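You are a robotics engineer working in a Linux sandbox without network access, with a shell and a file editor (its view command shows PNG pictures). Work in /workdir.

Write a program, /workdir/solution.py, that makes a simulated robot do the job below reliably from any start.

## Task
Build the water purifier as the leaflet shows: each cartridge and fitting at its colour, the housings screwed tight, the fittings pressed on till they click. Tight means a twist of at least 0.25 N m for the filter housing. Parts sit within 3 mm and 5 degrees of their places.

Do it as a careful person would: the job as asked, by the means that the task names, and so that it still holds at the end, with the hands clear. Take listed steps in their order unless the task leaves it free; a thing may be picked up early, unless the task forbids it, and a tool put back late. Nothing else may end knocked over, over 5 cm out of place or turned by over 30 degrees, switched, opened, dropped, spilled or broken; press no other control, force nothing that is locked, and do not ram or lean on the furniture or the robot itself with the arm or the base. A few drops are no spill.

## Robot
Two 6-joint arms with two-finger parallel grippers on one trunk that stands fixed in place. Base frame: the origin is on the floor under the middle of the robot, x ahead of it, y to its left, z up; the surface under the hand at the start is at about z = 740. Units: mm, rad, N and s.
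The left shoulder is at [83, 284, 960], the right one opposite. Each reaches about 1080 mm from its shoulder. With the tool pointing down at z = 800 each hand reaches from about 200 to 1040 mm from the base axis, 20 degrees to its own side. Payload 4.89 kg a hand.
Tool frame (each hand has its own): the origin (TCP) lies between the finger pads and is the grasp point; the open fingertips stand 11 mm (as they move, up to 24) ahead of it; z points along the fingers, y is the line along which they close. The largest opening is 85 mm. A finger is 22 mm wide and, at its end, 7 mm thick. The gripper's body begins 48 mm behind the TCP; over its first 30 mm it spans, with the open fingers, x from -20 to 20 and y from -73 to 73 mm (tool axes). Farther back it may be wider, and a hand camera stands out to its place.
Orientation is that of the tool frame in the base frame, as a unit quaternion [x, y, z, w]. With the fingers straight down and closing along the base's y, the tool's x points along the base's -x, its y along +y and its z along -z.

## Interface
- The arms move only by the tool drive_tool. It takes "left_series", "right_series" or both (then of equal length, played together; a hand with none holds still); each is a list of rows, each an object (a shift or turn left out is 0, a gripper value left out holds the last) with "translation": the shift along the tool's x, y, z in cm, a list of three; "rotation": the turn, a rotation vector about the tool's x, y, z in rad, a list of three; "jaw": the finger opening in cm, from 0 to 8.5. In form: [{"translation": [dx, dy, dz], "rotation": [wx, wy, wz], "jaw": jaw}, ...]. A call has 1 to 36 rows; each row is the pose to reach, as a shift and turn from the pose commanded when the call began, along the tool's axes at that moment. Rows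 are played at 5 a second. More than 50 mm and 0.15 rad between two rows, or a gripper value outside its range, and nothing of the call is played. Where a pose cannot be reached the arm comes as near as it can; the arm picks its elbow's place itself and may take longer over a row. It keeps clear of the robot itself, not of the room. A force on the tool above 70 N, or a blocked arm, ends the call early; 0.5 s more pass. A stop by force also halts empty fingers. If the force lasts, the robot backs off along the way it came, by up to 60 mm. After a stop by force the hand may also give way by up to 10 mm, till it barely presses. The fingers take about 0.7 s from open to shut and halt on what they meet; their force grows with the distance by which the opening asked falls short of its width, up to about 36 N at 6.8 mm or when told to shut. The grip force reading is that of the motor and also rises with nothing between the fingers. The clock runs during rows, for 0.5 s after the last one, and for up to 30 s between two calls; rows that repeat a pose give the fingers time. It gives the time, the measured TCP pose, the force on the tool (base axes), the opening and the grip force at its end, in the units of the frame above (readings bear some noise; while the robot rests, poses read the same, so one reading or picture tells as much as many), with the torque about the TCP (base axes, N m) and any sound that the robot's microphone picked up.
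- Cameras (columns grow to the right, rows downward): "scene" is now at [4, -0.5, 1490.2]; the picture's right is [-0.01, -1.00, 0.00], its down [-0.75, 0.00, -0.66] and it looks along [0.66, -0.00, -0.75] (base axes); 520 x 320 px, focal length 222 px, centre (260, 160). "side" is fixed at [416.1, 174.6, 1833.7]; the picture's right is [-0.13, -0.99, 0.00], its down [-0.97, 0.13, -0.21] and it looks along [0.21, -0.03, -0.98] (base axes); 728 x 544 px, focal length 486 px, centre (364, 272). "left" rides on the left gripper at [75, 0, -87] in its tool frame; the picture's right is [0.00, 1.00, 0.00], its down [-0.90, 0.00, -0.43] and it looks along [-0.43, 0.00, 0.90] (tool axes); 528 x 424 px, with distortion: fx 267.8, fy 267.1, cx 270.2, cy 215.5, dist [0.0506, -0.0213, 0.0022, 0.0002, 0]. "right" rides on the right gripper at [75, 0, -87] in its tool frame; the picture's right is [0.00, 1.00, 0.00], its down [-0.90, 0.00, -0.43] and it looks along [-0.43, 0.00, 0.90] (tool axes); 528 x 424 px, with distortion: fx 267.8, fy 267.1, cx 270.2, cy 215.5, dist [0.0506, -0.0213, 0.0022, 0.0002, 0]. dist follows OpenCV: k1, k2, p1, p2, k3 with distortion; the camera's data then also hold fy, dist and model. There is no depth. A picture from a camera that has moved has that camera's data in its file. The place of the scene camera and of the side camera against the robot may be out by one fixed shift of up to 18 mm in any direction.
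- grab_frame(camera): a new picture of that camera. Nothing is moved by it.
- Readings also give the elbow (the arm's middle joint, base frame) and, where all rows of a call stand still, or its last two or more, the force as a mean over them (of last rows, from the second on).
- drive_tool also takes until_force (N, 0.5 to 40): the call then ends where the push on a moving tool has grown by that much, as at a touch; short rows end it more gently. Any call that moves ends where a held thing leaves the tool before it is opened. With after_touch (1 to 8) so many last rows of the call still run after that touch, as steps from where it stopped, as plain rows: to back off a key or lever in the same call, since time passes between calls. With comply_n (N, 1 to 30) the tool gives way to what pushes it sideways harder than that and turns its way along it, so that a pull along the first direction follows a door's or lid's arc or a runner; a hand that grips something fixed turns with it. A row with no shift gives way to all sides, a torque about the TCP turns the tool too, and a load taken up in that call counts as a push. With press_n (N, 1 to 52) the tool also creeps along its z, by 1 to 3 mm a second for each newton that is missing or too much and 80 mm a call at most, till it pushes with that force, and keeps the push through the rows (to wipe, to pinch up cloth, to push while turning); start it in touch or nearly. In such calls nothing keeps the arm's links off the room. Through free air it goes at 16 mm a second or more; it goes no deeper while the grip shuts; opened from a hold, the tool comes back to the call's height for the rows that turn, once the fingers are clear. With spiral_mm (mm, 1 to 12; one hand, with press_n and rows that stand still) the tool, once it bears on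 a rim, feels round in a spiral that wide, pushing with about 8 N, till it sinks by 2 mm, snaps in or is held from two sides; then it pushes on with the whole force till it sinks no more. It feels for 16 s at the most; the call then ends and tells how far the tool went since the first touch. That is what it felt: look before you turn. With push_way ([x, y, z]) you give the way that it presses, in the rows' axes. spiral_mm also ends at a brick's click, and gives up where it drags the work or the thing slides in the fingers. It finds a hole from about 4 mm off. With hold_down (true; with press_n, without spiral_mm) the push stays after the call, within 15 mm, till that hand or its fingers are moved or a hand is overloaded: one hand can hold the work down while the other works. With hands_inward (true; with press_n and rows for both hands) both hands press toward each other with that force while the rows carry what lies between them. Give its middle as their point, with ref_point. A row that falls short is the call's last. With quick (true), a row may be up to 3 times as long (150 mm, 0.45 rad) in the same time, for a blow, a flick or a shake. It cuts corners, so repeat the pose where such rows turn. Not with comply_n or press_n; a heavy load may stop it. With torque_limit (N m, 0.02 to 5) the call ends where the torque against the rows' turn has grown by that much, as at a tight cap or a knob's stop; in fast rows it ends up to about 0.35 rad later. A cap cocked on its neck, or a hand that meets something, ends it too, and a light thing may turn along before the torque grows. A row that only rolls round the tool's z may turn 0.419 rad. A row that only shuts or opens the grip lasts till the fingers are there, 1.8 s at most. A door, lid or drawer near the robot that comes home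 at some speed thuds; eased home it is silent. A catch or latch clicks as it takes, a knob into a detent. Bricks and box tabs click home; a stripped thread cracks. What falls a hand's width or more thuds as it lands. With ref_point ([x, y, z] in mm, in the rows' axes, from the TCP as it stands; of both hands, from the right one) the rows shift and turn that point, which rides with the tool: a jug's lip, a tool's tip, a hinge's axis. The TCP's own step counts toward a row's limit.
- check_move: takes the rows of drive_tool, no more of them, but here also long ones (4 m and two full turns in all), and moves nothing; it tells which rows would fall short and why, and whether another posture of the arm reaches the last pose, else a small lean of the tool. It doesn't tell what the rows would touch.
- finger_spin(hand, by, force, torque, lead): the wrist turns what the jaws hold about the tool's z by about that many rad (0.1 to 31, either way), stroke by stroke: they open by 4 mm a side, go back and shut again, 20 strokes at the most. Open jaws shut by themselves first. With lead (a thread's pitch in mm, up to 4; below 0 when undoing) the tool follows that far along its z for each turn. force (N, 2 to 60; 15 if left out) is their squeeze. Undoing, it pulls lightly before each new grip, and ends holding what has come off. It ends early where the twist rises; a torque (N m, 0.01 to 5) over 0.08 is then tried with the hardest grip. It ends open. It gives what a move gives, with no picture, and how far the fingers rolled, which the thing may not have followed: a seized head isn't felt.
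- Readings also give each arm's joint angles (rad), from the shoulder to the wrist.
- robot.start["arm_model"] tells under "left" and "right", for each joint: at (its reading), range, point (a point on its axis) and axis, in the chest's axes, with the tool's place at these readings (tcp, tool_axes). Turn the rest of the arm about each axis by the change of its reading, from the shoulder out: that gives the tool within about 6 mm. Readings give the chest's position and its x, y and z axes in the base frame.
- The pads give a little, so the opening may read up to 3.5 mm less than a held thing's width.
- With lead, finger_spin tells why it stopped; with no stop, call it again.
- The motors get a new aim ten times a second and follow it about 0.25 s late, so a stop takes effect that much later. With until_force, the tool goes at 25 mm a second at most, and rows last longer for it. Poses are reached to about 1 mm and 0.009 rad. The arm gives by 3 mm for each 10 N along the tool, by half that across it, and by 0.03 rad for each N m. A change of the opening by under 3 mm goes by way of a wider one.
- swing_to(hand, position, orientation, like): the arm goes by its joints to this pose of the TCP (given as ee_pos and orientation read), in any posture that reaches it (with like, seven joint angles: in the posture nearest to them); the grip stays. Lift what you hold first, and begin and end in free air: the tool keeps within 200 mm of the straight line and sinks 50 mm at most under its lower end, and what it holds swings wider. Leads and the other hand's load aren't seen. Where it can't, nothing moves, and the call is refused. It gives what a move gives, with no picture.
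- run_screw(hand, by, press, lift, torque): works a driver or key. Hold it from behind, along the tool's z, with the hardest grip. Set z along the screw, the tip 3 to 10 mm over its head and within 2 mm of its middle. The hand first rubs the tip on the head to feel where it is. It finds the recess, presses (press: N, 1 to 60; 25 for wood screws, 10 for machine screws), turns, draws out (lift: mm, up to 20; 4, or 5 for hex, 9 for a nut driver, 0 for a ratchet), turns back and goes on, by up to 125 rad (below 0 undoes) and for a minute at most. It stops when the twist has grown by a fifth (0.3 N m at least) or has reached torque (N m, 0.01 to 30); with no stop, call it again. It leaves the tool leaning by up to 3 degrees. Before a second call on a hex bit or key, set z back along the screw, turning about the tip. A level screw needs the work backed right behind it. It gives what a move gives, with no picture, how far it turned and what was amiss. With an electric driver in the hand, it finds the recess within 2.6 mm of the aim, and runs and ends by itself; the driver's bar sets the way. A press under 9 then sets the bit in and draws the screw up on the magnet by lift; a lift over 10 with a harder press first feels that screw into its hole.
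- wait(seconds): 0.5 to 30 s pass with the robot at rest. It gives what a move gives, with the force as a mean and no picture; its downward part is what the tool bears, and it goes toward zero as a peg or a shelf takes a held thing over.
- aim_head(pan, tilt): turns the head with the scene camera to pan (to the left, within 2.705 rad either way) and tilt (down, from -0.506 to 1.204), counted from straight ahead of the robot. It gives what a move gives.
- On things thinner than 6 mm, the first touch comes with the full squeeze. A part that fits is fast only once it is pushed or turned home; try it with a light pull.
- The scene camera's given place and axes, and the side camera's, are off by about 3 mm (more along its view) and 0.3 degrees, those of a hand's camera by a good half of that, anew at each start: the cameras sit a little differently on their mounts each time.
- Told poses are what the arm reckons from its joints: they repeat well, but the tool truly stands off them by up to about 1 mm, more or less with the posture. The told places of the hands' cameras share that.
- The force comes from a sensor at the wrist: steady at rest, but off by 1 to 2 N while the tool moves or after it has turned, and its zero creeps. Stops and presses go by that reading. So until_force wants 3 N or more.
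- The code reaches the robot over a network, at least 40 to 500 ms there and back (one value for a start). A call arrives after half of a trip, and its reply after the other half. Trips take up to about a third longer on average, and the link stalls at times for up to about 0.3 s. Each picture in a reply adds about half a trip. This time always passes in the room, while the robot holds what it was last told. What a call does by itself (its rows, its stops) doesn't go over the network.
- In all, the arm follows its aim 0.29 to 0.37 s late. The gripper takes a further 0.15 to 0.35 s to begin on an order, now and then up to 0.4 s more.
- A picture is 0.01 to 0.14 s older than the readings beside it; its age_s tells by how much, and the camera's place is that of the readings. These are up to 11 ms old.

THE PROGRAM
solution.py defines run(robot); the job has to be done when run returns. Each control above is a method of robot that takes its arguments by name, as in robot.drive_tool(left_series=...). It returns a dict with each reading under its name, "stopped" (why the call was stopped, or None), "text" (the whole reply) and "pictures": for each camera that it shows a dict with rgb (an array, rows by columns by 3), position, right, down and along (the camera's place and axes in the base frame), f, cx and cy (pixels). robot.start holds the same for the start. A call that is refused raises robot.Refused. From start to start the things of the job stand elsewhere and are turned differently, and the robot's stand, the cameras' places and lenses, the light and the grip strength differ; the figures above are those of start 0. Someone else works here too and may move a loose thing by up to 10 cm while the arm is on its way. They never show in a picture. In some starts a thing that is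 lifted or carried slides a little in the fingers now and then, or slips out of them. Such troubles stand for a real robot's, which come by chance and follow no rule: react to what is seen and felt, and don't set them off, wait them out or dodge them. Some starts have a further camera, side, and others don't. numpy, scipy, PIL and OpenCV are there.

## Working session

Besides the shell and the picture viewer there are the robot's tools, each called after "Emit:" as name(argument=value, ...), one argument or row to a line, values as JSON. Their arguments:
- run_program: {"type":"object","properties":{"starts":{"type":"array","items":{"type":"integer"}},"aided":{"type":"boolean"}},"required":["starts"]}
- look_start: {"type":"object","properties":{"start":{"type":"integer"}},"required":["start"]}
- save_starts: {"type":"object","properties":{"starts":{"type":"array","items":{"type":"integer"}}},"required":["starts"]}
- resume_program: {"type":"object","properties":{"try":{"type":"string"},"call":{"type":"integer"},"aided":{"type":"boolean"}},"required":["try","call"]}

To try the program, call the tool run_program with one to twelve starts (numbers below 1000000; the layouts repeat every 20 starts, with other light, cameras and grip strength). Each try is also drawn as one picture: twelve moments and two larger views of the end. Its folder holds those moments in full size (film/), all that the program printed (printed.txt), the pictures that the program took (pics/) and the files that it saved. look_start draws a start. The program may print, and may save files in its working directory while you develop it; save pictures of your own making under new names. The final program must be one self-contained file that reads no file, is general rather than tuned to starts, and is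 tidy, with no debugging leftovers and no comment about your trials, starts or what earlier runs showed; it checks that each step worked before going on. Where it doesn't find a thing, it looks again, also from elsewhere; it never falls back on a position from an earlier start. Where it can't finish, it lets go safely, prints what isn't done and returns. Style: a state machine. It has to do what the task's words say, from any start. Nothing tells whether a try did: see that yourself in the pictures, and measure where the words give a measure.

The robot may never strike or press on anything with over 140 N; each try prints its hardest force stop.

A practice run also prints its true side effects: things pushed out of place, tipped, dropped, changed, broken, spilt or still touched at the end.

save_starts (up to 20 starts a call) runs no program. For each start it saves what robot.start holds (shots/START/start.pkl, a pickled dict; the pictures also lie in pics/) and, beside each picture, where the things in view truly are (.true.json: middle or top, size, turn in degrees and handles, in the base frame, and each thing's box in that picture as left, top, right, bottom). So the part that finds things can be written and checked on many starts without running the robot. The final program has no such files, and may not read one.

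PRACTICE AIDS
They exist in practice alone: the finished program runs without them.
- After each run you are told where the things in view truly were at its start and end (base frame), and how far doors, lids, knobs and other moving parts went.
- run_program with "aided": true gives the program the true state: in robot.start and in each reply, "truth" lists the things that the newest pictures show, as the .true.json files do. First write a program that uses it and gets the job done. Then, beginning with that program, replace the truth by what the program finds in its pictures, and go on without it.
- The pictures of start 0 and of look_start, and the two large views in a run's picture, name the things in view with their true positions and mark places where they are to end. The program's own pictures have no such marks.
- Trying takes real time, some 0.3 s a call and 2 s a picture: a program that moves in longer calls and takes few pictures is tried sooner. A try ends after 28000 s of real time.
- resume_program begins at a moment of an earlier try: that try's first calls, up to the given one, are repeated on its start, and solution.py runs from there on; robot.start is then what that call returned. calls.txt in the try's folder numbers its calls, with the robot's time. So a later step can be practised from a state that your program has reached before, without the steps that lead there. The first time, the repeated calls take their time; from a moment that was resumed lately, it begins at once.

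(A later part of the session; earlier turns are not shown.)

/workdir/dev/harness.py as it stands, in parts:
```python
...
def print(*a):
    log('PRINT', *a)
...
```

Emit:
run_program(
  starts=[212,213,214,215,216,217,218,219,226,220,221,222],
)

```text
start 212: the program ran to its end; ended at 897 s after 438 calls; force stops 0; side effects: none; picture: runs/037_start212/film.png
truly, at the start (base frame, mm): purifier base middle [793.0, -67.0, 768.0], turned -84.0 degrees; sealing ring middle [610.0, 329.0, 754.0], turned -85.0 degrees; sediment cartridge middle [795.0, -456.0, 789.0], turned 123.0 degrees; top bung middle [630.0, 3.0, 750.0], turned 113.0 degrees; sealing ring middle [617.0, 240.0, 754.0], turned -85.0 degrees; carbon cartridge middle [778.0, -252.0, 789.0], turned 102.0 degrees; top bung middle [641.0, 52.0, 750.0], turned 108.0 degrees; sealing ring middle [625.0, 151.0, 754.0], turned -85.0 degrees; membrane cartridge middle [856.0, -340.0, 789.0], turned 123.0 degrees; top bung middle [830.0, 391.0, 754.0], turned -131.0 degrees; filter housing middle [761.0, 341.0, 801.0], turned 43.0 degrees; filter housing middle [703.0, 256.0, 801.0], turned 171.0 degrees; filter housing middle [832.0, 183.0, 801.0], turned -72.0 degrees; inlet elbow middle [733.0, -467.0, 760.0], turned -71.0 degrees; pressure gauge middle [633.0, -231.0, 758.0], turned -170.0 degrees; tap knob middle [578.0, -122.0, 753.0], turned 23.0 degrees
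truly, at the end (base frame, mm): purifier base middle [792.0, -67.0, 768.0], turned -84.0 degrees; sealing ring middle [814.0, 20.0, 773.0], turned -108.0 degrees; sediment cartridge middle [815.0, 20.0, 829.0], turned 159.0 degrees; top bung middle [823.0, -64.0, 874.0], turned 103.0 degrees; sealing ring middle [831.0, -148.0, 773.0], turned -110.0 degrees; carbon cartridge middle [823.0, -64.0, 829.0], turned 123.0 degrees; top bung middle [815.0, 20.0, 874.0], turned 99.0 degrees; sealing ring middle [822.0, -64.0, 773.0], turned -109.0 degrees; membrane cartridge middle [831.0, -148.0, 829.0], turned 144.0 degrees; top bung middle [831.0, -148.0, 874.0], turned -171.0 degrees; filter housing middle [822.0, -64.0, 832.0], turned -18.0 degrees; filter housing middle [830.0, -148.0, 832.0], turned 153.0 degrees; filter housing middle [814.0, 20.0, 832.0], turned -90.0 degrees; inlet elbow middle [742.0, 33.0, 789.0], turned -85.0 degrees; pressure gauge middle [749.0, -37.0, 787.0], turned -84.0 degrees; tap knob middle [756.0, -105.0, 786.0], turned 14.0 degrees
done: sealing ring
done: sealing ring
done: sealing ring
done: sediment cartridge
done: carbon cartridge
done: membrane cartridge
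done: top bung
done: top bung
done: top bung
done: filter housing
done: filter housing
done: filter housing
done: tap knob
done: pressure gauge
press: the spout did not click
press: the spout did not click
done: spout
done: inlet elbow

start 213: the program ran to its end; ended at 896 s after 384 calls; force stops 0; side effects: none; picture: runs/037_start213/film.png
truly, at the start (base frame, mm): purifier base middle [563.0, -173.0, 768.0], turned -175.0 degrees; sealing ring middle [416.0, 264.0, 754.0], turned -89.0 degrees; sediment cartridge middle [577.0, -601.0, 785.0], turned 4.0 degrees; top bung middle [595.0, 392.0, 750.0], turned 166.0 degrees; sealing ring middle [418.0, 174.0, 754.0], turned -89.0 degrees; carbon cartridge middle [586.0, -314.0, 789.0], turned 162.0 degrees; top bung middle [665.0, 245.0, 754.0], turned 69.0 degrees; sealing ring middle [420.0, 84.0, 754.0], turned -89.0 degrees; membrane cartridge middle [588.0, -501.0, 789.0], turned -108.0 degrees; top bung middle [446.0, -44.0, 750.0], turned -20.0 degrees; filter housing middle [577.0, 267.0, 801.0], turned -112.0 degrees; filter housing middle [643.0, 116.0, 801.0], turned -169.0 degrees; filter housing middle [554.0, 83.0, 801.0], turned 105.0 degrees; inlet elbow middle [701.0, -397.0, 756.0], turned 88.0 degrees; pressure gauge middle [493.0, -604.0, 754.0], turned -90.0 degrees; tap knob middle [366.0, -311.0, 757.0], turned 76.0 degrees
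truly, at the end (base frame, mm): purifier base middle [562.0, -175.0, 768.0], turned -175.0 degrees; sealing ring middle [480.0, -212.0, 773.0], turned -128.0 degrees; sediment cartridge middle [649.0, -198.0, 829.0], turned 38.0 degrees; top bung middle [564.0, -205.0, 874.0], turned 111.0 degrees; sealing ring middle [648.0, -197.0, 773.0], turned -113.0 degrees; carbon cartridge middle [565.0, -205.0, 829.0], turned -178.0 degrees; top bung middle [481.0, -212.0, 874.0], turned 29.0 degrees; sealing ring middle [564.0, -205.0, 773.0], turned -99.0 degrees; membrane cartridge middle [481.0, -212.0, 829.0], turned -73.0 degrees; top bung middle [649.0, -198.0, 874.0], turned -45.0 degrees; filter housing middle [481.0, -212.0, 832.0], turned -158.0 degrees; filter housing middle [564.0, -205.0, 832.0], turned 160.0 degrees; filter housing middle [648.0, -197.0, 832.0], turned 73.0 degrees; inlet elbow middle [663.0, -126.0, 789.0], turned -174.0 degrees; pressure gauge middle [592.0, -132.0, 787.0], turned -175.0 degrees; tap knob middle [524.0, -138.0, 786.0], turned 66.0 degrees
done: sealing ring
done: sealing ring
done: sealing ring
done: sediment cartridge
done: carbon cartridge
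done: membrane cartridge
done: top bung
done: top bung
done: top bung
done: filter housing
done: filter housing
done: filter housing
done: tap knob
done: pressure gauge
done: spout
done: inlet elbow

start 214: the program ran to its end; ended at 892 s after 429 calls; force stops 0; side effects: none; picture: runs/037_start214/film.png
truly, at the start (base frame, mm): purifier base middle [549.0, 45.0, 768.0], turned -96.0 degrees; sealing ring middle [433.0, 430.0, 754.0], turned -90.0 degrees; sediment cartridge middle [769.0, -410.0, 785.0], turned 176.0 degrees; top bung middle [710.0, 364.0, 750.0], turned -92.0 degrees; sealing ring middle [433.0, 340.0, 754.0], turned -90.0 degrees; carbon cartridge middle [632.0, -261.0, 789.0], turned 39.0 degrees; top bung middle [348.0, 461.0, 752.0], turned -95.0 degrees; sealing ring middle [433.0, 250.0, 754.0], turned -90.0 degrees; membrane cartridge middle [597.0, -362.0, 789.0], turned -128.0 degrees; top bung middle [364.0, 287.0, 751.0], turned -47.0 degrees; filter housing middle [585.0, 449.0, 801.0], turned 142.0 degrees; filter housing middle [633.0, 340.0, 801.0], turned -90.0 degrees; filter housing middle [633.0, 250.0, 801.0], turned -90.0 degrees; inlet elbow middle [368.0, -231.0, 756.0], turned 171.0 degrees; pressure gauge middle [413.0, -7.0, 754.0], turned 20.0 degrees; tap knob middle [399.0, -66.0, 753.0], turned 117.0 degrees
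truly, at the end (base frame, mm): purifier base middle [549.0, 46.0, 768.0], turned -96.0 degrees; sealing ring middle [569.0, -41.0, 773.0], turned -141.0 degrees; sediment cartridge middle [588.0, 126.0, 829.0], turned -147.0 degrees; top bung middle [578.0, 43.0, 874.0], turned -143.0 degrees; sealing ring middle [587.0, 126.0, 773.0], turned -111.0 degrees; carbon cartridge middle [579.0, 43.0, 829.0], turned 62.0 degrees; top bung middle [570.0, -40.0, 874.0], turned 83.0 degrees; sealing ring middle [578.0, 43.0, 773.0], turned -112.0 degrees; membrane cartridge middle [570.0, -40.0, 829.0], turned -89.0 degrees; top bung middle [588.0, 126.0, 874.0], turned -68.0 degrees; filter housing middle [578.0, 42.0, 832.0], turned 99.0 degrees; filter housing middle [587.0, 126.0, 832.0], turned -119.0 degrees; filter housing middle [570.0, -41.0, 832.0], turned -103.0 degrees; inlet elbow middle [520.0, 154.0, 789.0], turned -98.0 degrees; pressure gauge middle [512.0, 84.0, 787.0], turned -96.0 degrees; tap knob middle [505.0, 16.0, 786.0], turned 66.0 degrees
done: sealing ring
done: sealing ring
done: sealing ring
done: sediment cartridge
done: carbon cartridge
done: membrane cartridge
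done: top bung
done: top bung
done: top bung
done: filter housing
done: filter housing
done: filter housing
done: tap knob
done: pressure gauge
done: spout
done: inlet elbow

start 215: the program ran to its end; ended at 905 s after 400 calls; force stops 0; side effects: none; picture: runs/037_start215/film.png
truly, at the start (base frame, mm): purifier base middle [518.0, -65.0, 768.0], turned -94.0 degrees; sealing ring middle [429.0, 328.0, 754.0], turned -91.0 degrees; sediment cartridge middle [782.0, -494.0, 785.0], turned -148.0 degrees; top bung middle [545.0, 275.0, 754.0], turned -127.0 degrees; sealing ring middle [427.0, 238.0, 754.0], turned -91.0 degrees; carbon cartridge middle [590.0, -283.0, 789.0], turned 129.0 degrees; top bung middle [673.0, 52.0, 750.0], turned 18.0 degrees; sealing ring middle [426.0, 148.0, 754.0], turned -91.0 degrees; membrane cartridge middle [656.0, -362.0, 789.0], turned 44.0 degrees; top bung middle [785.0, 195.0, 750.0], turned 124.0 degrees; filter housing middle [553.0, 466.0, 797.0], turned 16.0 degrees; filter housing middle [627.0, 235.0, 801.0], turned -91.0 degrees; filter housing middle [595.0, 151.0, 801.0], turned 27.0 degrees; inlet elbow middle [382.0, -159.0, 756.0], turned 35.0 degrees; pressure gauge middle [419.0, -370.0, 758.0], turned -107.0 degrees; tap knob middle [514.0, -549.0, 753.0], turned -22.0 degrees
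truly, at the end (base frame, mm): purifier base middle [517.0, -65.0, 768.0], turned -94.0 degrees; sealing ring middle [541.0, -151.0, 773.0], turned -140.0 degrees; sediment cartridge middle [553.0, 17.0, 829.0], turned -109.0 degrees; top bung middle [548.0, -67.0, 874.0], turned -130.0 degrees; sealing ring middle [553.0, 17.0, 773.0], turned -111.0 degrees; carbon cartridge middle [548.0, -67.0, 829.0], turned 154.0 degrees; top bung middle [553.0, 17.0, 874.0], turned -5.0 degrees; sealing ring middle [547.0, -68.0, 773.0], turned -111.0 degrees; membrane cartridge middle [542.0, -150.0, 829.0], turned 70.0 degrees; top bung middle [542.0, -150.0, 874.0], turned 90.0 degrees; filter housing middle [554.0, 17.0, 832.0], turned -41.0 degrees; filter housing middle [541.0, -151.0, 832.0], turned -117.0 degrees; filter housing middle [547.0, -67.0, 832.0], turned -22.0 degrees; inlet elbow middle [485.0, 43.0, 789.0], turned -91.0 degrees; pressure gauge middle [480.0, -28.0, 787.0], turned -93.0 degrees; tap knob middle [475.0, -96.0, 786.0], turned 18.0 degrees
done: sealing ring
done: sealing ring
done: sealing ring
done: sediment cartridge
done: carbon cartridge
done: membrane cartridge
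done: top bung
done: top bung
done: top bung
done: filter housing
carry: stopped in row 7 (left hand): the held thing left the tool; the commanded pose is now the measured one
done: filter housing
done: filter housing
done: tap knob
done: pressure gauge
done: spout
done: inlet elbow

start 216: the program ran to its end; ended at 793 s after 377 calls; force stops 0; side effects: none; picture: runs/037_start216/film.png
truly, at the start (base frame, mm): purifier base middle [507.0, -11.0, 768.0], turned -17.0 degrees; sealing ring middle [423.0, 364.0, 754.0], turned -93.0 degrees; sediment cartridge middle [620.0, -509.0, 785.0], turned 159.0 degrees; top bung middle [716.0, 303.0, 750.0], turned 42.0 degrees; sealing ring middle [418.0, 275.0, 754.0], turned -93.0 degrees; carbon cartridge middle [654.0, -205.0, 789.0], turned 178.0 degrees; top bung middle [472.0, 157.0, 754.0], turned -51.0 degrees; sealing ring middle [412.0, 185.0, 754.0], turned -93.0 degrees; membrane cartridge middle [654.0, -339.0, 789.0], turned -39.0 degrees; top bung middle [637.0, 497.0, 750.0], turned 95.0 degrees; filter housing middle [642.0, 346.0, 801.0], turned 112.0 degrees; filter housing middle [617.0, 263.0, 801.0], turned -93.0 degrees; filter housing middle [557.0, 186.0, 801.0], turned 86.0 degrees; inlet elbow middle [525.0, -394.0, 760.0], turned -2.0 degrees; pressure gauge middle [442.0, -193.0, 758.0], turned -58.0 degrees; tap knob middle [580.0, -250.0, 757.0], turned 22.0 degrees
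truly, at the end (base frame, mm): purifier base middle [507.0, -10.0, 768.0], turned -18.0 degrees; sealing ring middle [516.0, 19.0, 773.0], turned -142.0 degrees; sediment cartridge middle [437.0, 44.0, 829.0], turned -144.0 degrees; top bung middle [516.0, 18.0, 874.0], turned 9.0 degrees; sealing ring middle [436.0, 45.0, 773.0], turned -127.0 degrees; carbon cartridge middle [516.0, 18.0, 829.0], turned -155.0 degrees; top bung middle [596.0, -8.0, 874.0], turned -69.0 degrees; sealing ring middle [596.0, -7.0, 773.0], turned -114.0 degrees; membrane cartridge middle [597.0, -8.0, 829.0], turned -12.0 degrees; top bung middle [437.0, 44.0, 874.0], turned 48.0 degrees; filter housing middle [436.0, 45.0, 832.0], turned 73.0 degrees; filter housing middle [596.0, -7.0, 832.0], turned -121.0 degrees; filter housing middle [516.0, 19.0, 832.0], turned 61.0 degrees; inlet elbow middle [395.0, -15.0, 789.0], turned -19.0 degrees; pressure gauge middle [462.0, -37.0, 787.0], turned -18.0 degrees; tap knob middle [527.0, -58.0, 786.0], turned 64.0 degrees
done: sealing ring
done: sealing ring
done: sealing ring
done: sediment cartridge
done: carbon cartridge
done: membrane cartridge
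done: top bung
done: top bung
done: top bung
done: filter housing
done: filter housing
done: filter housing
done: tap knob
done: pressure gauge
done: spout
done: inlet elbow

start 217: the program ran to its end; ended at 771 s after 378 calls; force stops 0; side effects: none; picture: runs/037_start217/film.png
truly, at the start (base frame, mm): purifier base middle [637.0, -162.0, 768.0], turned -98.0 degrees; sealing ring middle [483.0, 230.0, 754.0], turned -90.0 degrees; sediment cartridge middle [527.0, -568.0, 789.0], turned -42.0 degrees; top bung middle [580.0, 271.0, 754.0], turned -86.0 degrees; sealing ring middle [483.0, 140.0, 754.0], turned -90.0 degrees; carbon cartridge middle [646.0, -355.0, 789.0], turned 83.0 degrees; top bung middle [413.0, -47.0, 750.0], turned -180.0 degrees; sealing ring middle [483.0, 50.0, 754.0], turned -90.0 degrees; membrane cartridge middle [665.0, -455.0, 789.0], turned -176.0 degrees; top bung middle [467.0, -95.0, 750.0], turned -38.0 degrees; filter housing middle [582.0, 179.0, 801.0], turned -127.0 degrees; filter housing middle [711.0, 132.0, 801.0], turned -123.0 degrees; filter housing middle [665.0, 39.0, 801.0], turned 45.0 degrees; inlet elbow middle [476.0, -247.0, 756.0], turned -131.0 degrees; pressure gauge middle [443.0, -456.0, 758.0], turned -52.0 degrees; tap knob middle [448.0, -153.0, 753.0], turned 60.0 degrees
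truly, at the end (base frame, mm): purifier base middle [634.0, -162.0, 768.0], turned -99.0 degrees; sealing ring middle [651.0, -250.0, 773.0], turned -129.0 degrees; sediment cartridge middle [678.0, -84.0, 829.0], turned 13.0 degrees; top bung middle [651.0, -251.0, 874.0], turned -116.0 degrees; sealing ring middle [677.0, -84.0, 773.0], turned -100.0 degrees; carbon cartridge middle [664.0, -166.0, 829.0], turned 104.0 degrees; top bung middle [664.0, -166.0, 874.0], turned -163.0 degrees; sealing ring middle [663.0, -167.0, 773.0], turned -99.0 degrees; membrane cartridge middle [650.0, -250.0, 829.0], turned -161.0 degrees; top bung middle [678.0, -84.0, 874.0], turned -50.0 degrees; filter housing middle [677.0, -84.0, 832.0], turned -159.0 degrees; filter housing middle [650.0, -250.0, 832.0], turned -137.0 degrees; filter housing middle [664.0, -167.0, 832.0], turned 28.0 degrees; inlet elbow middle [611.0, -53.0, 789.0], turned -100.0 degrees; pressure gauge middle [600.0, -122.0, 787.0], turned -98.0 degrees; tap knob middle [589.0, -190.0, 786.0], turned 52.0 degrees
done: sealing ring
done: sealing ring
done: sealing ring
done: sediment cartridge
done: carbon cartridge
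done: membrane cartridge
done: top bung
done: top bung
done: top bung
done: filter housing
done: filter housing
done: filter housing
done: tap knob
done: pressure gauge
done: spout
done: inlet elbow

start 218: the program ran to its end; ended at 917 s after 417 calls; force stops 0; side effects: none; picture: runs/037_start218/film.png
truly, at the start (base frame, mm): purifier base middle [592.0, 8.0, 768.0], turned 170.0 degrees; sealing ring middle [481.0, 374.0, 754.0], turned -90.0 degrees; sediment cartridge middle [482.0, -289.0, 789.0], turned 82.0 degrees; top bung middle [599.0, 395.0, 754.0], turned -73.0 degrees; sealing ring middle [482.0, 284.0, 754.0], turned -90.0 degrees; carbon cartridge middle [733.0, -143.0, 785.0], turned 151.0 degrees; top bung middle [623.0, 161.0, 754.0], turned -154.0 degrees; sealing ring middle [482.0, 194.0, 754.0], turned -90.0 degrees; membrane cartridge middle [643.0, -269.0, 789.0], turned 138.0 degrees; top bung middle [397.0, 251.0, 752.0], turned -91.0 degrees; filter housing middle [672.0, 505.0, 797.0], turned -59.0 degrees; filter housing middle [857.0, 370.0, 797.0], turned -63.0 degrees; filter housing middle [792.0, 272.0, 797.0], turned 100.0 degrees; inlet elbow middle [672.0, -400.0, 760.0], turned 33.0 degrees; pressure gauge middle [663.0, -449.0, 758.0], turned 173.0 degrees; tap knob middle [744.0, -403.0, 753.0], turned 24.0 degrees
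truly, at the end (base frame, mm): purifier base middle [592.0, 9.0, 768.0], turned 170.0 degrees; sealing ring middle [587.0, -22.0, 773.0], turned -130.0 degrees; sediment cartridge middle [671.0, -35.0, 829.0], turned 102.0 degrees; top bung middle [670.0, -36.0, 874.0], turned -113.0 degrees; sealing ring middle [670.0, -36.0, 773.0], turned -114.0 degrees; carbon cartridge middle [587.0, -21.0, 829.0], turned 173.0 degrees; top bung middle [587.0, -21.0, 874.0], turned -163.0 degrees; sealing ring middle [504.0, -7.0, 773.0], turned -115.0 degrees; membrane cartridge middle [505.0, -7.0, 829.0], turned 173.0 degrees; top bung middle [505.0, -7.0, 874.0], turned -42.0 degrees; filter housing middle [504.0, -7.0, 832.0], turned -120.0 degrees; filter housing middle [587.0, -21.0, 832.0], turned -109.0 degrees; filter housing middle [670.0, -35.0, 832.0], turned 68.0 degrees; inlet elbow middle [702.0, 30.0, 789.0], turned 170.0 degrees; pressure gauge middle [632.0, 42.0, 787.0], turned 172.0 degrees; tap knob middle [565.0, 54.0, 786.0], turned -91.0 degrees
done: sealing ring
done: sealing ring
done: sealing ring
done: sediment cartridge
done: carbon cartridge
done: membrane cartridge
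done: top bung
done: top bung
done: top bung
done: filter housing
done: filter housing
done: filter housing
done: tap knob
done: pressure gauge
done: spout
done: inlet elbow

start 219: the program ran to its end; ended at 1019 s after 433 calls; force stops 0; side effects: none; picture: runs/037_start219/film.png
truly, at the start (base frame, mm): purifier base middle [837.0, -67.0, 768.0], turned -88.0 degrees; sealing ring middle [633.0, 330.0, 754.0], turned -90.0 degrees; sediment cartridge middle [941.0, -537.0, 785.0], turned -120.0 degrees; top bung middle [585.0, 17.0, 750.0], turned -72.0 degrees; sealing ring middle [633.0, 240.0, 754.0], turned -90.0 degrees; carbon cartridge middle [845.0, -302.0, 789.0], turned -4.0 degrees; top bung middle [959.0, 200.0, 750.0], turned -9.0 degrees; sealing ring middle [633.0, 150.0, 754.0], turned -90.0 degrees; membrane cartridge middle [810.0, -363.0, 789.0], turned 93.0 degrees; top bung middle [617.0, -90.0, 750.0], turned -44.0 degrees; filter housing middle [945.0, 282.0, 797.0], turned 58.0 degrees; filter housing middle [749.0, 186.0, 801.0], turned -156.0 degrees; filter housing middle [833.0, 150.0, 801.0], turned -90.0 degrees; inlet elbow middle [719.0, -565.0, 756.0], turned 152.0 degrees; pressure gauge middle [845.0, -446.0, 758.0], turned -22.0 degrees; tap knob middle [777.0, -582.0, 753.0], turned 166.0 degrees
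truly, at the end (base frame, mm): purifier base middle [837.0, -67.0, 768.0], turned -88.0 degrees; sealing ring middle [869.0, -150.0, 773.0], turned -135.0 degrees; sediment cartridge middle [864.0, 18.0, 829.0], turned -82.0 degrees; top bung middle [864.0, 18.0, 874.0], turned -109.0 degrees; sealing ring middle [864.0, 17.0, 773.0], turned -101.0 degrees; carbon cartridge middle [867.0, -67.0, 829.0], turned 12.0 degrees; top bung middle [869.0, -151.0, 874.0], turned -66.0 degrees; sealing ring middle [866.0, -66.0, 773.0], turned -104.0 degrees; membrane cartridge middle [869.0, -151.0, 829.0], turned 110.0 degrees; top bung middle [867.0, -67.0, 874.0], turned -43.0 degrees; filter housing middle [867.0, -66.0, 832.0], turned 25.0 degrees; filter housing middle [865.0, 18.0, 832.0], turned -178.0 degrees; filter housing middle [869.0, -150.0, 832.0], turned -95.0 degrees; inlet elbow middle [794.0, 36.0, 789.0], turned -90.0 degrees; pressure gauge middle [796.0, -34.0, 787.0], turned -89.0 degrees; tap knob middle [798.0, -102.0, 786.0], turned -162.0 degrees
done: sealing ring
done: sealing ring
done: sealing ring
done: sediment cartridge
done: carbon cartridge
done: membrane cartridge
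done: top bung
done: top bung
done: top bung
done: filter housing
done: filter housing
done: filter housing
done: tap knob
done: pressure gauge
done: spout
done: inlet elbow

start 226: the program ran to its end; ended at 864 s after 393 calls; force stops 0; side effects: none; picture: runs/037_start226/film.png
truly, at the start (base frame, mm): purifier base middle [716.0, -128.0, 768.0], turned -2.0 degrees; sealing ring middle [618.0, 253.0, 754.0], turned -92.0 degrees; sediment cartridge middle [772.0, -644.0, 785.0], turned -120.0 degrees; top bung middle [670.0, 186.0, 754.0], turned 174.0 degrees; sealing ring middle [614.0, 163.0, 754.0], turned -92.0 degrees; carbon cartridge middle [807.0, -328.0, 789.0], turned -170.0 degrees; top bung middle [822.0, 96.0, 754.0], turned 105.0 degrees; sealing ring middle [610.0, 73.0, 754.0], turned -92.0 degrees; membrane cartridge middle [926.0, -399.0, 785.0], turned 31.0 degrees; top bung middle [736.0, 289.0, 754.0], turned 174.0 degrees; filter housing middle [745.0, 377.0, 797.0], turned -148.0 degrees; filter housing middle [749.0, 166.0, 801.0], turned 128.0 degrees; filter housing middle [1019.0, 173.0, 797.0], turned -95.0 degrees; inlet elbow middle [683.0, -611.0, 756.0], turned 155.0 degrees; pressure gauge middle [562.0, -493.0, 754.0], turned 41.0 degrees; tap knob middle [548.0, -437.0, 753.0], turned 30.0 degrees
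truly, at the end (base frame, mm): purifier base middle [715.0, -126.0, 768.0], turned -5.0 degrees; sealing ring middle [717.0, -96.0, 773.0], turned -128.0 degrees; sediment cartridge middle [634.0, -89.0, 829.0], turned -80.0 degrees; top bung middle [635.0, -89.0, 874.0], turned 154.0 degrees; sealing ring middle [633.0, -88.0, 773.0], turned -112.0 degrees; carbon cartridge middle [718.0, -95.0, 829.0], turned -160.0 degrees; top bung middle [718.0, -95.0, 874.0], turned 84.0 degrees; sealing ring middle [801.0, -103.0, 773.0], turned -114.0 degrees; membrane cartridge middle [802.0, -103.0, 829.0], turned 57.0 degrees; top bung middle [802.0, -103.0, 874.0], turned 139.0 degrees; filter housing middle [633.0, -89.0, 832.0], turned 155.0 degrees; filter housing middle [717.0, -96.0, 832.0], turned 100.0 degrees; filter housing middle [801.0, -103.0, 832.0], turned 176.0 degrees; inlet elbow middle [607.0, -157.0, 789.0], turned -6.0 degrees; pressure gauge middle [677.0, -163.0, 787.0], turned -5.0 degrees; tap knob middle [745.0, -169.0, 786.0], turned 115.0 degrees
done: sealing ring
done: sealing ring
done: sealing ring
done: sediment cartridge
done: carbon cartridge
done: membrane cartridge
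done: top bung
done: top bung
done: top bung
done: filter housing
done: filter housing
done: filter housing
done: tap knob
done: pressure gauge
done: spout
done: inlet elbow

start 220: the program ran to its end; ended at 1036 s after 429 calls; force stops 0; side effects: none; picture: runs/037_start220/film.png
truly, at the start (base frame, mm): purifier base middle [670.0, 44.0, 768.0], turned -96.0 degrees; sealing ring middle [583.0, 430.0, 754.0], turned -90.0 degrees; sediment cartridge middle [678.0, -341.0, 789.0], turned -142.0 degrees; top bung middle [492.0, 265.0, 750.0], turned -3.0 degrees; sealing ring middle [583.0, 340.0, 754.0], turned -90.0 degrees; carbon cartridge middle [702.0, -194.0, 789.0], turned -66.0 degrees; top bung middle [528.0, 37.0, 750.0], turned -106.0 degrees; sealing ring middle [583.0, 250.0, 754.0], turned -90.0 degrees; membrane cartridge middle [810.0, -284.0, 789.0], turned 77.0 degrees; top bung middle [821.0, 55.0, 750.0], turned 159.0 degrees; filter housing middle [746.0, 429.0, 801.0], turned 162.0 degrees; filter housing middle [894.0, 392.0, 797.0], turned -177.0 degrees; filter housing middle [763.0, 315.0, 801.0], turned 135.0 degrees; inlet elbow middle [568.0, -206.0, 760.0], turned -131.0 degrees; pressure gauge middle [940.0, -232.0, 754.0], turned 48.0 degrees; tap knob middle [552.0, -56.0, 753.0], turned 41.0 degrees
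truly, at the end (base frame, mm): purifier base middle [668.0, 44.0, 768.0], turned -96.0 degrees; sealing ring middle [698.0, 41.0, 773.0], turned -128.0 degrees; sediment cartridge middle [708.0, 124.0, 829.0], turned -103.0 degrees; top bung middle [698.0, 41.0, 874.0], turned -25.0 degrees; sealing ring middle [707.0, 125.0, 773.0], turned -111.0 degrees; carbon cartridge middle [698.0, 41.0, 829.0], turned -44.0 degrees; top bung middle [708.0, 124.0, 874.0], turned -113.0 degrees; sealing ring middle [689.0, -43.0, 773.0], turned -113.0 degrees; membrane cartridge middle [689.0, -43.0, 829.0], turned 100.0 degrees; top bung middle [688.0, -43.0, 874.0], turned 152.0 degrees; filter housing middle [698.0, 41.0, 832.0], turned 133.0 degrees; filter housing middle [707.0, 124.0, 832.0], turned 154.0 degrees; filter housing middle [688.0, -43.0, 832.0], turned 121.0 degrees; inlet elbow middle [640.0, 153.0, 789.0], turned -99.0 degrees; pressure gauge middle [632.0, 82.0, 787.0], turned -95.0 degrees; tap knob middle [624.0, 15.0, 786.0], turned 35.0 degrees
done: sealing ring
done: sealing ring
done: sealing ring
done: sediment cartridge
done: carbon cartridge
done: membrane cartridge
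done: top bung
done: top bung
done: top bung
done: filter housing
done: filter housing
done: filter housing
done: tap knob
done: pressure gauge
press: the spout did not click
press: the spout did not click
done: spout
done: inlet elbow

start 221: the program ran to its end; ended at 817 s after 395 calls; force stops 0; side effects: none; picture: runs/037_start221/film.png
truly, at the start (base frame, mm): purifier base middle [633.0, 41.0, 768.0], turned -100.0 degrees; sealing ring middle [533.0, 430.0, 754.0], turned -90.0 degrees; sediment cartridge middle [708.0, -460.0, 785.0], turned 165.0 degrees; top bung middle [737.0, 211.0, 754.0], turned 31.0 degrees; sealing ring middle [533.0, 340.0, 754.0], turned -90.0 degrees; carbon cartridge middle [692.0, -182.0, 789.0], turned 29.0 degrees; top bung middle [483.0, 154.0, 750.0], turned -90.0 degrees; sealing ring middle [533.0, 250.0, 754.0], turned -90.0 degrees; membrane cartridge middle [766.0, -262.0, 789.0], turned -56.0 degrees; top bung middle [632.0, 569.0, 750.0], turned 48.0 degrees; filter housing middle [867.0, 474.0, 797.0], turned -161.0 degrees; filter housing middle [696.0, 393.0, 801.0], turned 38.0 degrees; filter housing middle [752.0, 287.0, 801.0], turned 33.0 degrees; inlet elbow middle [470.0, -258.0, 756.0], turned 154.0 degrees; pressure gauge middle [590.0, -227.0, 758.0], turned -118.0 degrees; tap knob middle [487.0, -53.0, 753.0], turned -145.0 degrees
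truly, at the end (base frame, mm): purifier base middle [632.0, 42.0, 768.0], turned -99.0 degrees; sealing ring middle [662.0, 37.0, 773.0], turned -128.0 degrees; sediment cartridge middle [676.0, 120.0, 829.0], turned -143.0 degrees; top bung middle [649.0, -47.0, 874.0], turned 6.0 degrees; sealing ring middle [675.0, 120.0, 773.0], turned -114.0 degrees; carbon cartridge middle [662.0, 37.0, 829.0], turned 49.0 degrees; top bung middle [676.0, 120.0, 874.0], turned -99.0 degrees; sealing ring middle [648.0, -45.0, 773.0], turned -113.0 degrees; membrane cartridge middle [649.0, -47.0, 829.0], turned -35.0 degrees; top bung middle [663.0, 36.0, 874.0], turned -7.0 degrees; filter housing middle [662.0, 37.0, 832.0], turned 167.0 degrees; filter housing middle [675.0, 120.0, 832.0], turned 7.0 degrees; filter housing middle [648.0, -46.0, 832.0], turned 23.0 degrees; inlet elbow middle [610.0, 152.0, 789.0], turned -100.0 degrees; pressure gauge middle [598.0, 82.0, 787.0], turned -97.0 degrees; tap knob middle [587.0, 15.0, 786.0], turned 153.0 degrees
done: sealing ring
done: sealing ring
done: sealing ring
done: sediment cartridge
done: carbon cartridge
done: membrane cartridge
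done: top bung
done: top bung
done: top bung
done: filter housing
done: filter housing
done: filter housing
done: tap knob
done: pressure gauge
done: spout
done: inlet elbow

start 222: the program ran to its end; ended at 818 s after 372 calls; force stops 0; side effects: none; picture: runs/037_start222/film.png
truly, at the start (base frame, mm): purifier base middle [763.0, -160.0, 768.0], turned -90.0 degrees; sealing ring middle [633.0, 230.0, 754.0], turned -90.0 degrees; sediment cartridge middle [818.0, -533.0, 789.0], turned 89.0 degrees; top bung middle [587.0, 316.0, 750.0], turned 65.0 degrees; sealing ring middle [633.0, 140.0, 754.0], turned -90.0 degrees; carbon cartridge middle [766.0, -372.0, 789.0], turned -164.0 degrees; top bung middle [899.0, -22.0, 750.0], turned 171.0 degrees; sealing ring middle [633.0, 50.0, 754.0], turned -90.0 degrees; membrane cartridge middle [1008.0, -433.0, 785.0], turned 122.0 degrees; top bung middle [666.0, -217.0, 750.0], turned 124.0 degrees; filter housing middle [775.0, 312.0, 797.0], turned 28.0 degrees; filter housing middle [809.0, 151.0, 801.0], turned 16.0 degrees; filter housing middle [795.0, 41.0, 801.0], turned -53.0 degrees; inlet elbow middle [645.0, -420.0, 760.0], turned 149.0 degrees; pressure gauge middle [582.0, -135.0, 754.0], turned -59.0 degrees; tap knob middle [562.0, -360.0, 753.0], turned 51.0 degrees
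truly, at the end (base frame, mm): purifier base middle [762.0, -160.0, 768.0], turned -90.0 degrees; sealing ring middle [791.0, -245.0, 773.0], turned -121.0 degrees; sediment cartridge middle [792.0, -75.0, 829.0], turned 119.0 degrees; top bung middle [793.0, -160.0, 874.0], turned 35.0 degrees; sealing ring middle [792.0, -76.0, 773.0], turned -104.0 degrees; carbon cartridge middle [792.0, -160.0, 829.0], turned -149.0 degrees; top bung middle [792.0, -244.0, 874.0], turned 156.0 degrees; sealing ring middle [792.0, -160.0, 773.0], turned -106.0 degrees; membrane cartridge middle [792.0, -244.0, 829.0], turned 137.0 degrees; top bung middle [793.0, -76.0, 874.0], turned 139.0 degrees; filter housing middle [791.0, -244.0, 832.0], turned 5.0 degrees; filter housing middle [792.0, -160.0, 832.0], turned 9.0 degrees; filter housing middle [792.0, -76.0, 832.0], turned -75.0 degrees; inlet elbow middle [722.0, -55.0, 789.0], turned -92.0 degrees; pressure gauge middle [722.0, -126.0, 787.0], turned -89.0 degrees; tap knob middle [722.0, -194.0, 786.0], turned -54.0 degrees
done: sealing ring
done: sealing ring
done: sealing ring
done: sediment cartridge
done: carbon cartridge
done: membrane cartridge
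done: top bung
done: top bung
done: top bung
done: filter housing
done: filter housing
done: filter housing
done: tap knob
done: pressure gauge
done: spout
done: inlet elbow
```

```bash
cd /workdir; cp solution.py dev/final_v2.py; cat dev/ends.py; cat dev/endcheck.py; ls runs/037_start212 runs/037_start212/film; tail -5 runs/037_start212/calls.txt | cut -c1-300; grep -c "" runs/037_start212/calls.txt; grep -i "snap\|click" runs/037_start212/calls.txt | cut -c1-200
```

```text
import sys,glob,cv2,numpy as np
runs=[glob.glob(f'/workdir/runs/{a}')[0] for a in sys.argv[2:]]
rows=[]
for r in runs:
    im=cv2.imread(r+'/film.png')[600:].copy(); cv2.putText(im,r.split('/')[-1],(5,20),0,0.6,(255,255,255),2); rows.append(im)
cv2.imwrite(f'/workdir/pics/{sys.argv[1]}.png',np.vstack(rows))
import sys, glob, pickle, numpy as np
def recs(run):
    f=open(run+'/rec.pkl','rb')
    while True:
        try: yield pickle.load(f)
        except EOFError: return
for run in sorted(sum((glob.glob(f'/workdir/runs/{p}*') for p in sys.argv[1:]),[])):
    last={}; bungs=None
    for r in recs(run):
        T=r['reply'].get('truth') or []
        for t in T: last[t['name']]=(r['n'],t)
        b=[t['centre'] for t in T if t['name']=='top bung']
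        if len(b)==3: bungs=(r['n'],np.round(b).tolist())
    B=last['purifier base'][1]; a=np.radians(B['yaw']); R=np.array([[np.cos(a),np.sin(a),0],[-np.sin(a),np.cos(a),0],[0,0,1]])
    out=[]
    for k in ('swivel spout','inlet elbow','pressure gauge'):
        if k in last:
            n,t=last[k]; out.append(f"{k.split()[1]}@{n} {np.round(R@(np.array(t['centre'])-B['centre']),1)} y{(t['yaw']-B['yaw']+180)%360-180:.1f} t{t['tilt']}")
    print(run.split('/')[-1], ' | '.join(out), '| bungz', bungs[0], [b[2] for b in bungs[1]])
runs/037_start212:
calls.txt
film
film.png
pics
printed.txt
solution.py

runs/037_start212/film:
00_0s.png
01_53s.png
02_90s.png
03_116s.png
04_164s.png
05_212s.png
06_299s.png
07_378s.png
08_521s.png
09_646s.png
10_848s.png
11_897s.png
434 889.0 s drive_tool
435 890.5 s drive_tool
436 890.6 s grab_frame
437 896.3 s drive_tool
438 897.4 s drive_tool
438
```

```bash
cd /workdir; python dev/ends.py e1 037_start212 037_start220; python -c "
import cv2; print(cv2.imread('/workdir/pics/e1.png').shape)"; ls runs/037_start212/pics | tail -30; ls dev
```

```text
(800, 1280, 3)
441_right.json
441_right.png
443_right.json
443_right.png
447_right.json
447_right.png
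449_right.json
449_right.png
451_right.json
451_right.png
454_right.json
454_right.png
456_right.json
456_right.png
461_right.json
461_right.png
463_right.json
463_right.png
469_right.json
469_right.png
472_right.json
472_right.png
474_right.json
474_right.png
479_right.json
479_right.png
481_right.json
481_right.png
485_right.json
485_right.png
brief.sh
cal0.pkl
cal0_left.pkl
cal0_right.pkl
cal_eval.py
data.py
e1.py
ed.py
endcheck.py
ends.py
final_v1.py
final_v2.py
find_eval.py
finds.py
fitbase.py
fitbase2.py
fitfinger.py
fitparts.py
from206.py
geo.py
harness.py
lib.py
lint.py
lost.py
mock.py
models0.py
p1.py
pic.py
plans.sh
qs.py
rec.py
rest_eval.py
s206A.pkl
s206B.pkl
scene21.pkl
scene22.pkl
scene23.pkl
scene24.pkl
scene25.pkl
scene26.pkl
scene27.pkl
scene28.pkl
scene29.pkl
scene30.pkl
scene31.pkl
scene32.pkl
scene33.pkl
scene34.pkl
scene35.pkl
scene36.pkl
scene37.pkl
scene38.pkl
scene39.pkl
scene40.pkl
seg.sh
slips.py
story.py
surveys.py
sv
sv_eval.py
t1.py
t2.py
t3.py
t4.py
t5.py
t6.py
t7.py
t8.py
t9.py
through.py
through2.py
tight.py
top.py
tr.py
truth.py
x1.py
x2.py
x3.py
x3a.py
x3b.py
x3c.py
x4.py
x5.py
x6.py
xlib.py
xlib2.py
```

View /workdir/pics/e1.png

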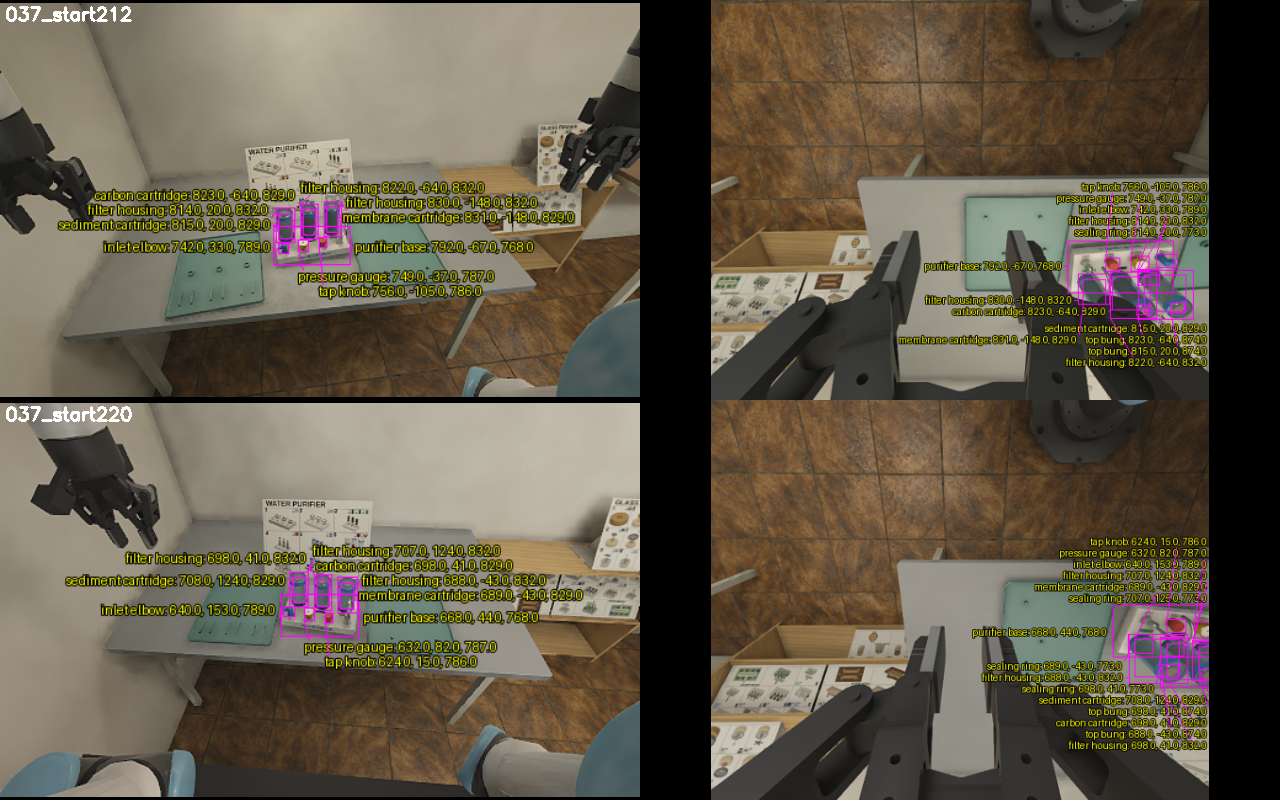

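```bash
cd /workdir; python - <<'EOF'
import cv2,glob,numpy as np
for r,n in (('037_start212','a'),('037_start220','b')):
    fs=sorted(glob.glob(f'runs/{r}/pics/*.png'))[-20:]
    ims=[]
    for f in fs:
        im=cv2.imread(f); im=cv2.resize(im[40:360,64:464],(320,256)); cv2.putText(im,f.split('/')[-1],(3,14),0,0.5,(0,255,255),1); ims.append(im)
    cv2.imwrite(f'pics/sp{n}.png',np.vstack([np.hstack(ims[i:i+5]) for i in range(0,20,5)]))
EOF
sed -n 375,438p runs/037_start212/calls.txt | tr '\n' ';' | sed 's/drive_tool/d/g; s/grab_frame/PIC/g'
```

```text
375 746.5 s PIC;376 750.9 s d;377 761.6 s d;378 763.4 s d;379 765.1 s d;380 766.7 s wait;381 768.8 s d;382 770.3 s d;383 770.4 s PIC;384 773.1 s d;385 773.2 s PIC;386 777.0 s d;387 795.1 s d;388 796.9 s d;389 798.6 s d;390 800.2 s wait;391 802.4 s d;392 805.2 s d;393 805.3 s PIC;394 806.5 s d;395 806.5 s PIC;396 810.1 s d;397 811.4 s d;398 813.3 s d;399 813.4 s PIC;400 816.9 s d;401 817.0 s PIC;402 818.6 s d;403 818.6 s PIC;404 822.6 s d;405 826.1 s d;406 826.2 s PIC;407 827.8 s d;408 827.9 s PIC;409 836.3 s d;410 837.8 s d;411 839.3 s d;412 841.5 s d;413 841.5 s PIC;414 844.2 s d;415 844.3 s PIC;416 848.1 s d;417 854.0 s d;418 856.0 s d;419 858.5 s d;420 858.6 s PIC;421 861.7 s d;422 865.5 s d;423 865.6 s PIC;424 867.4 s d;425 867.4 s PIC;426 871.8 s d;427 873.8 s d;428 875.3 s d;429 879.9 s d;430 880.0 s PIC;431 882.9 s d;432 883.0 s PIC;433 887.7 s d;434 889.0 s d;435 890.5 s d;436 890.6 s PIC;437 896.3 s d;438 897.4 s d;
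```

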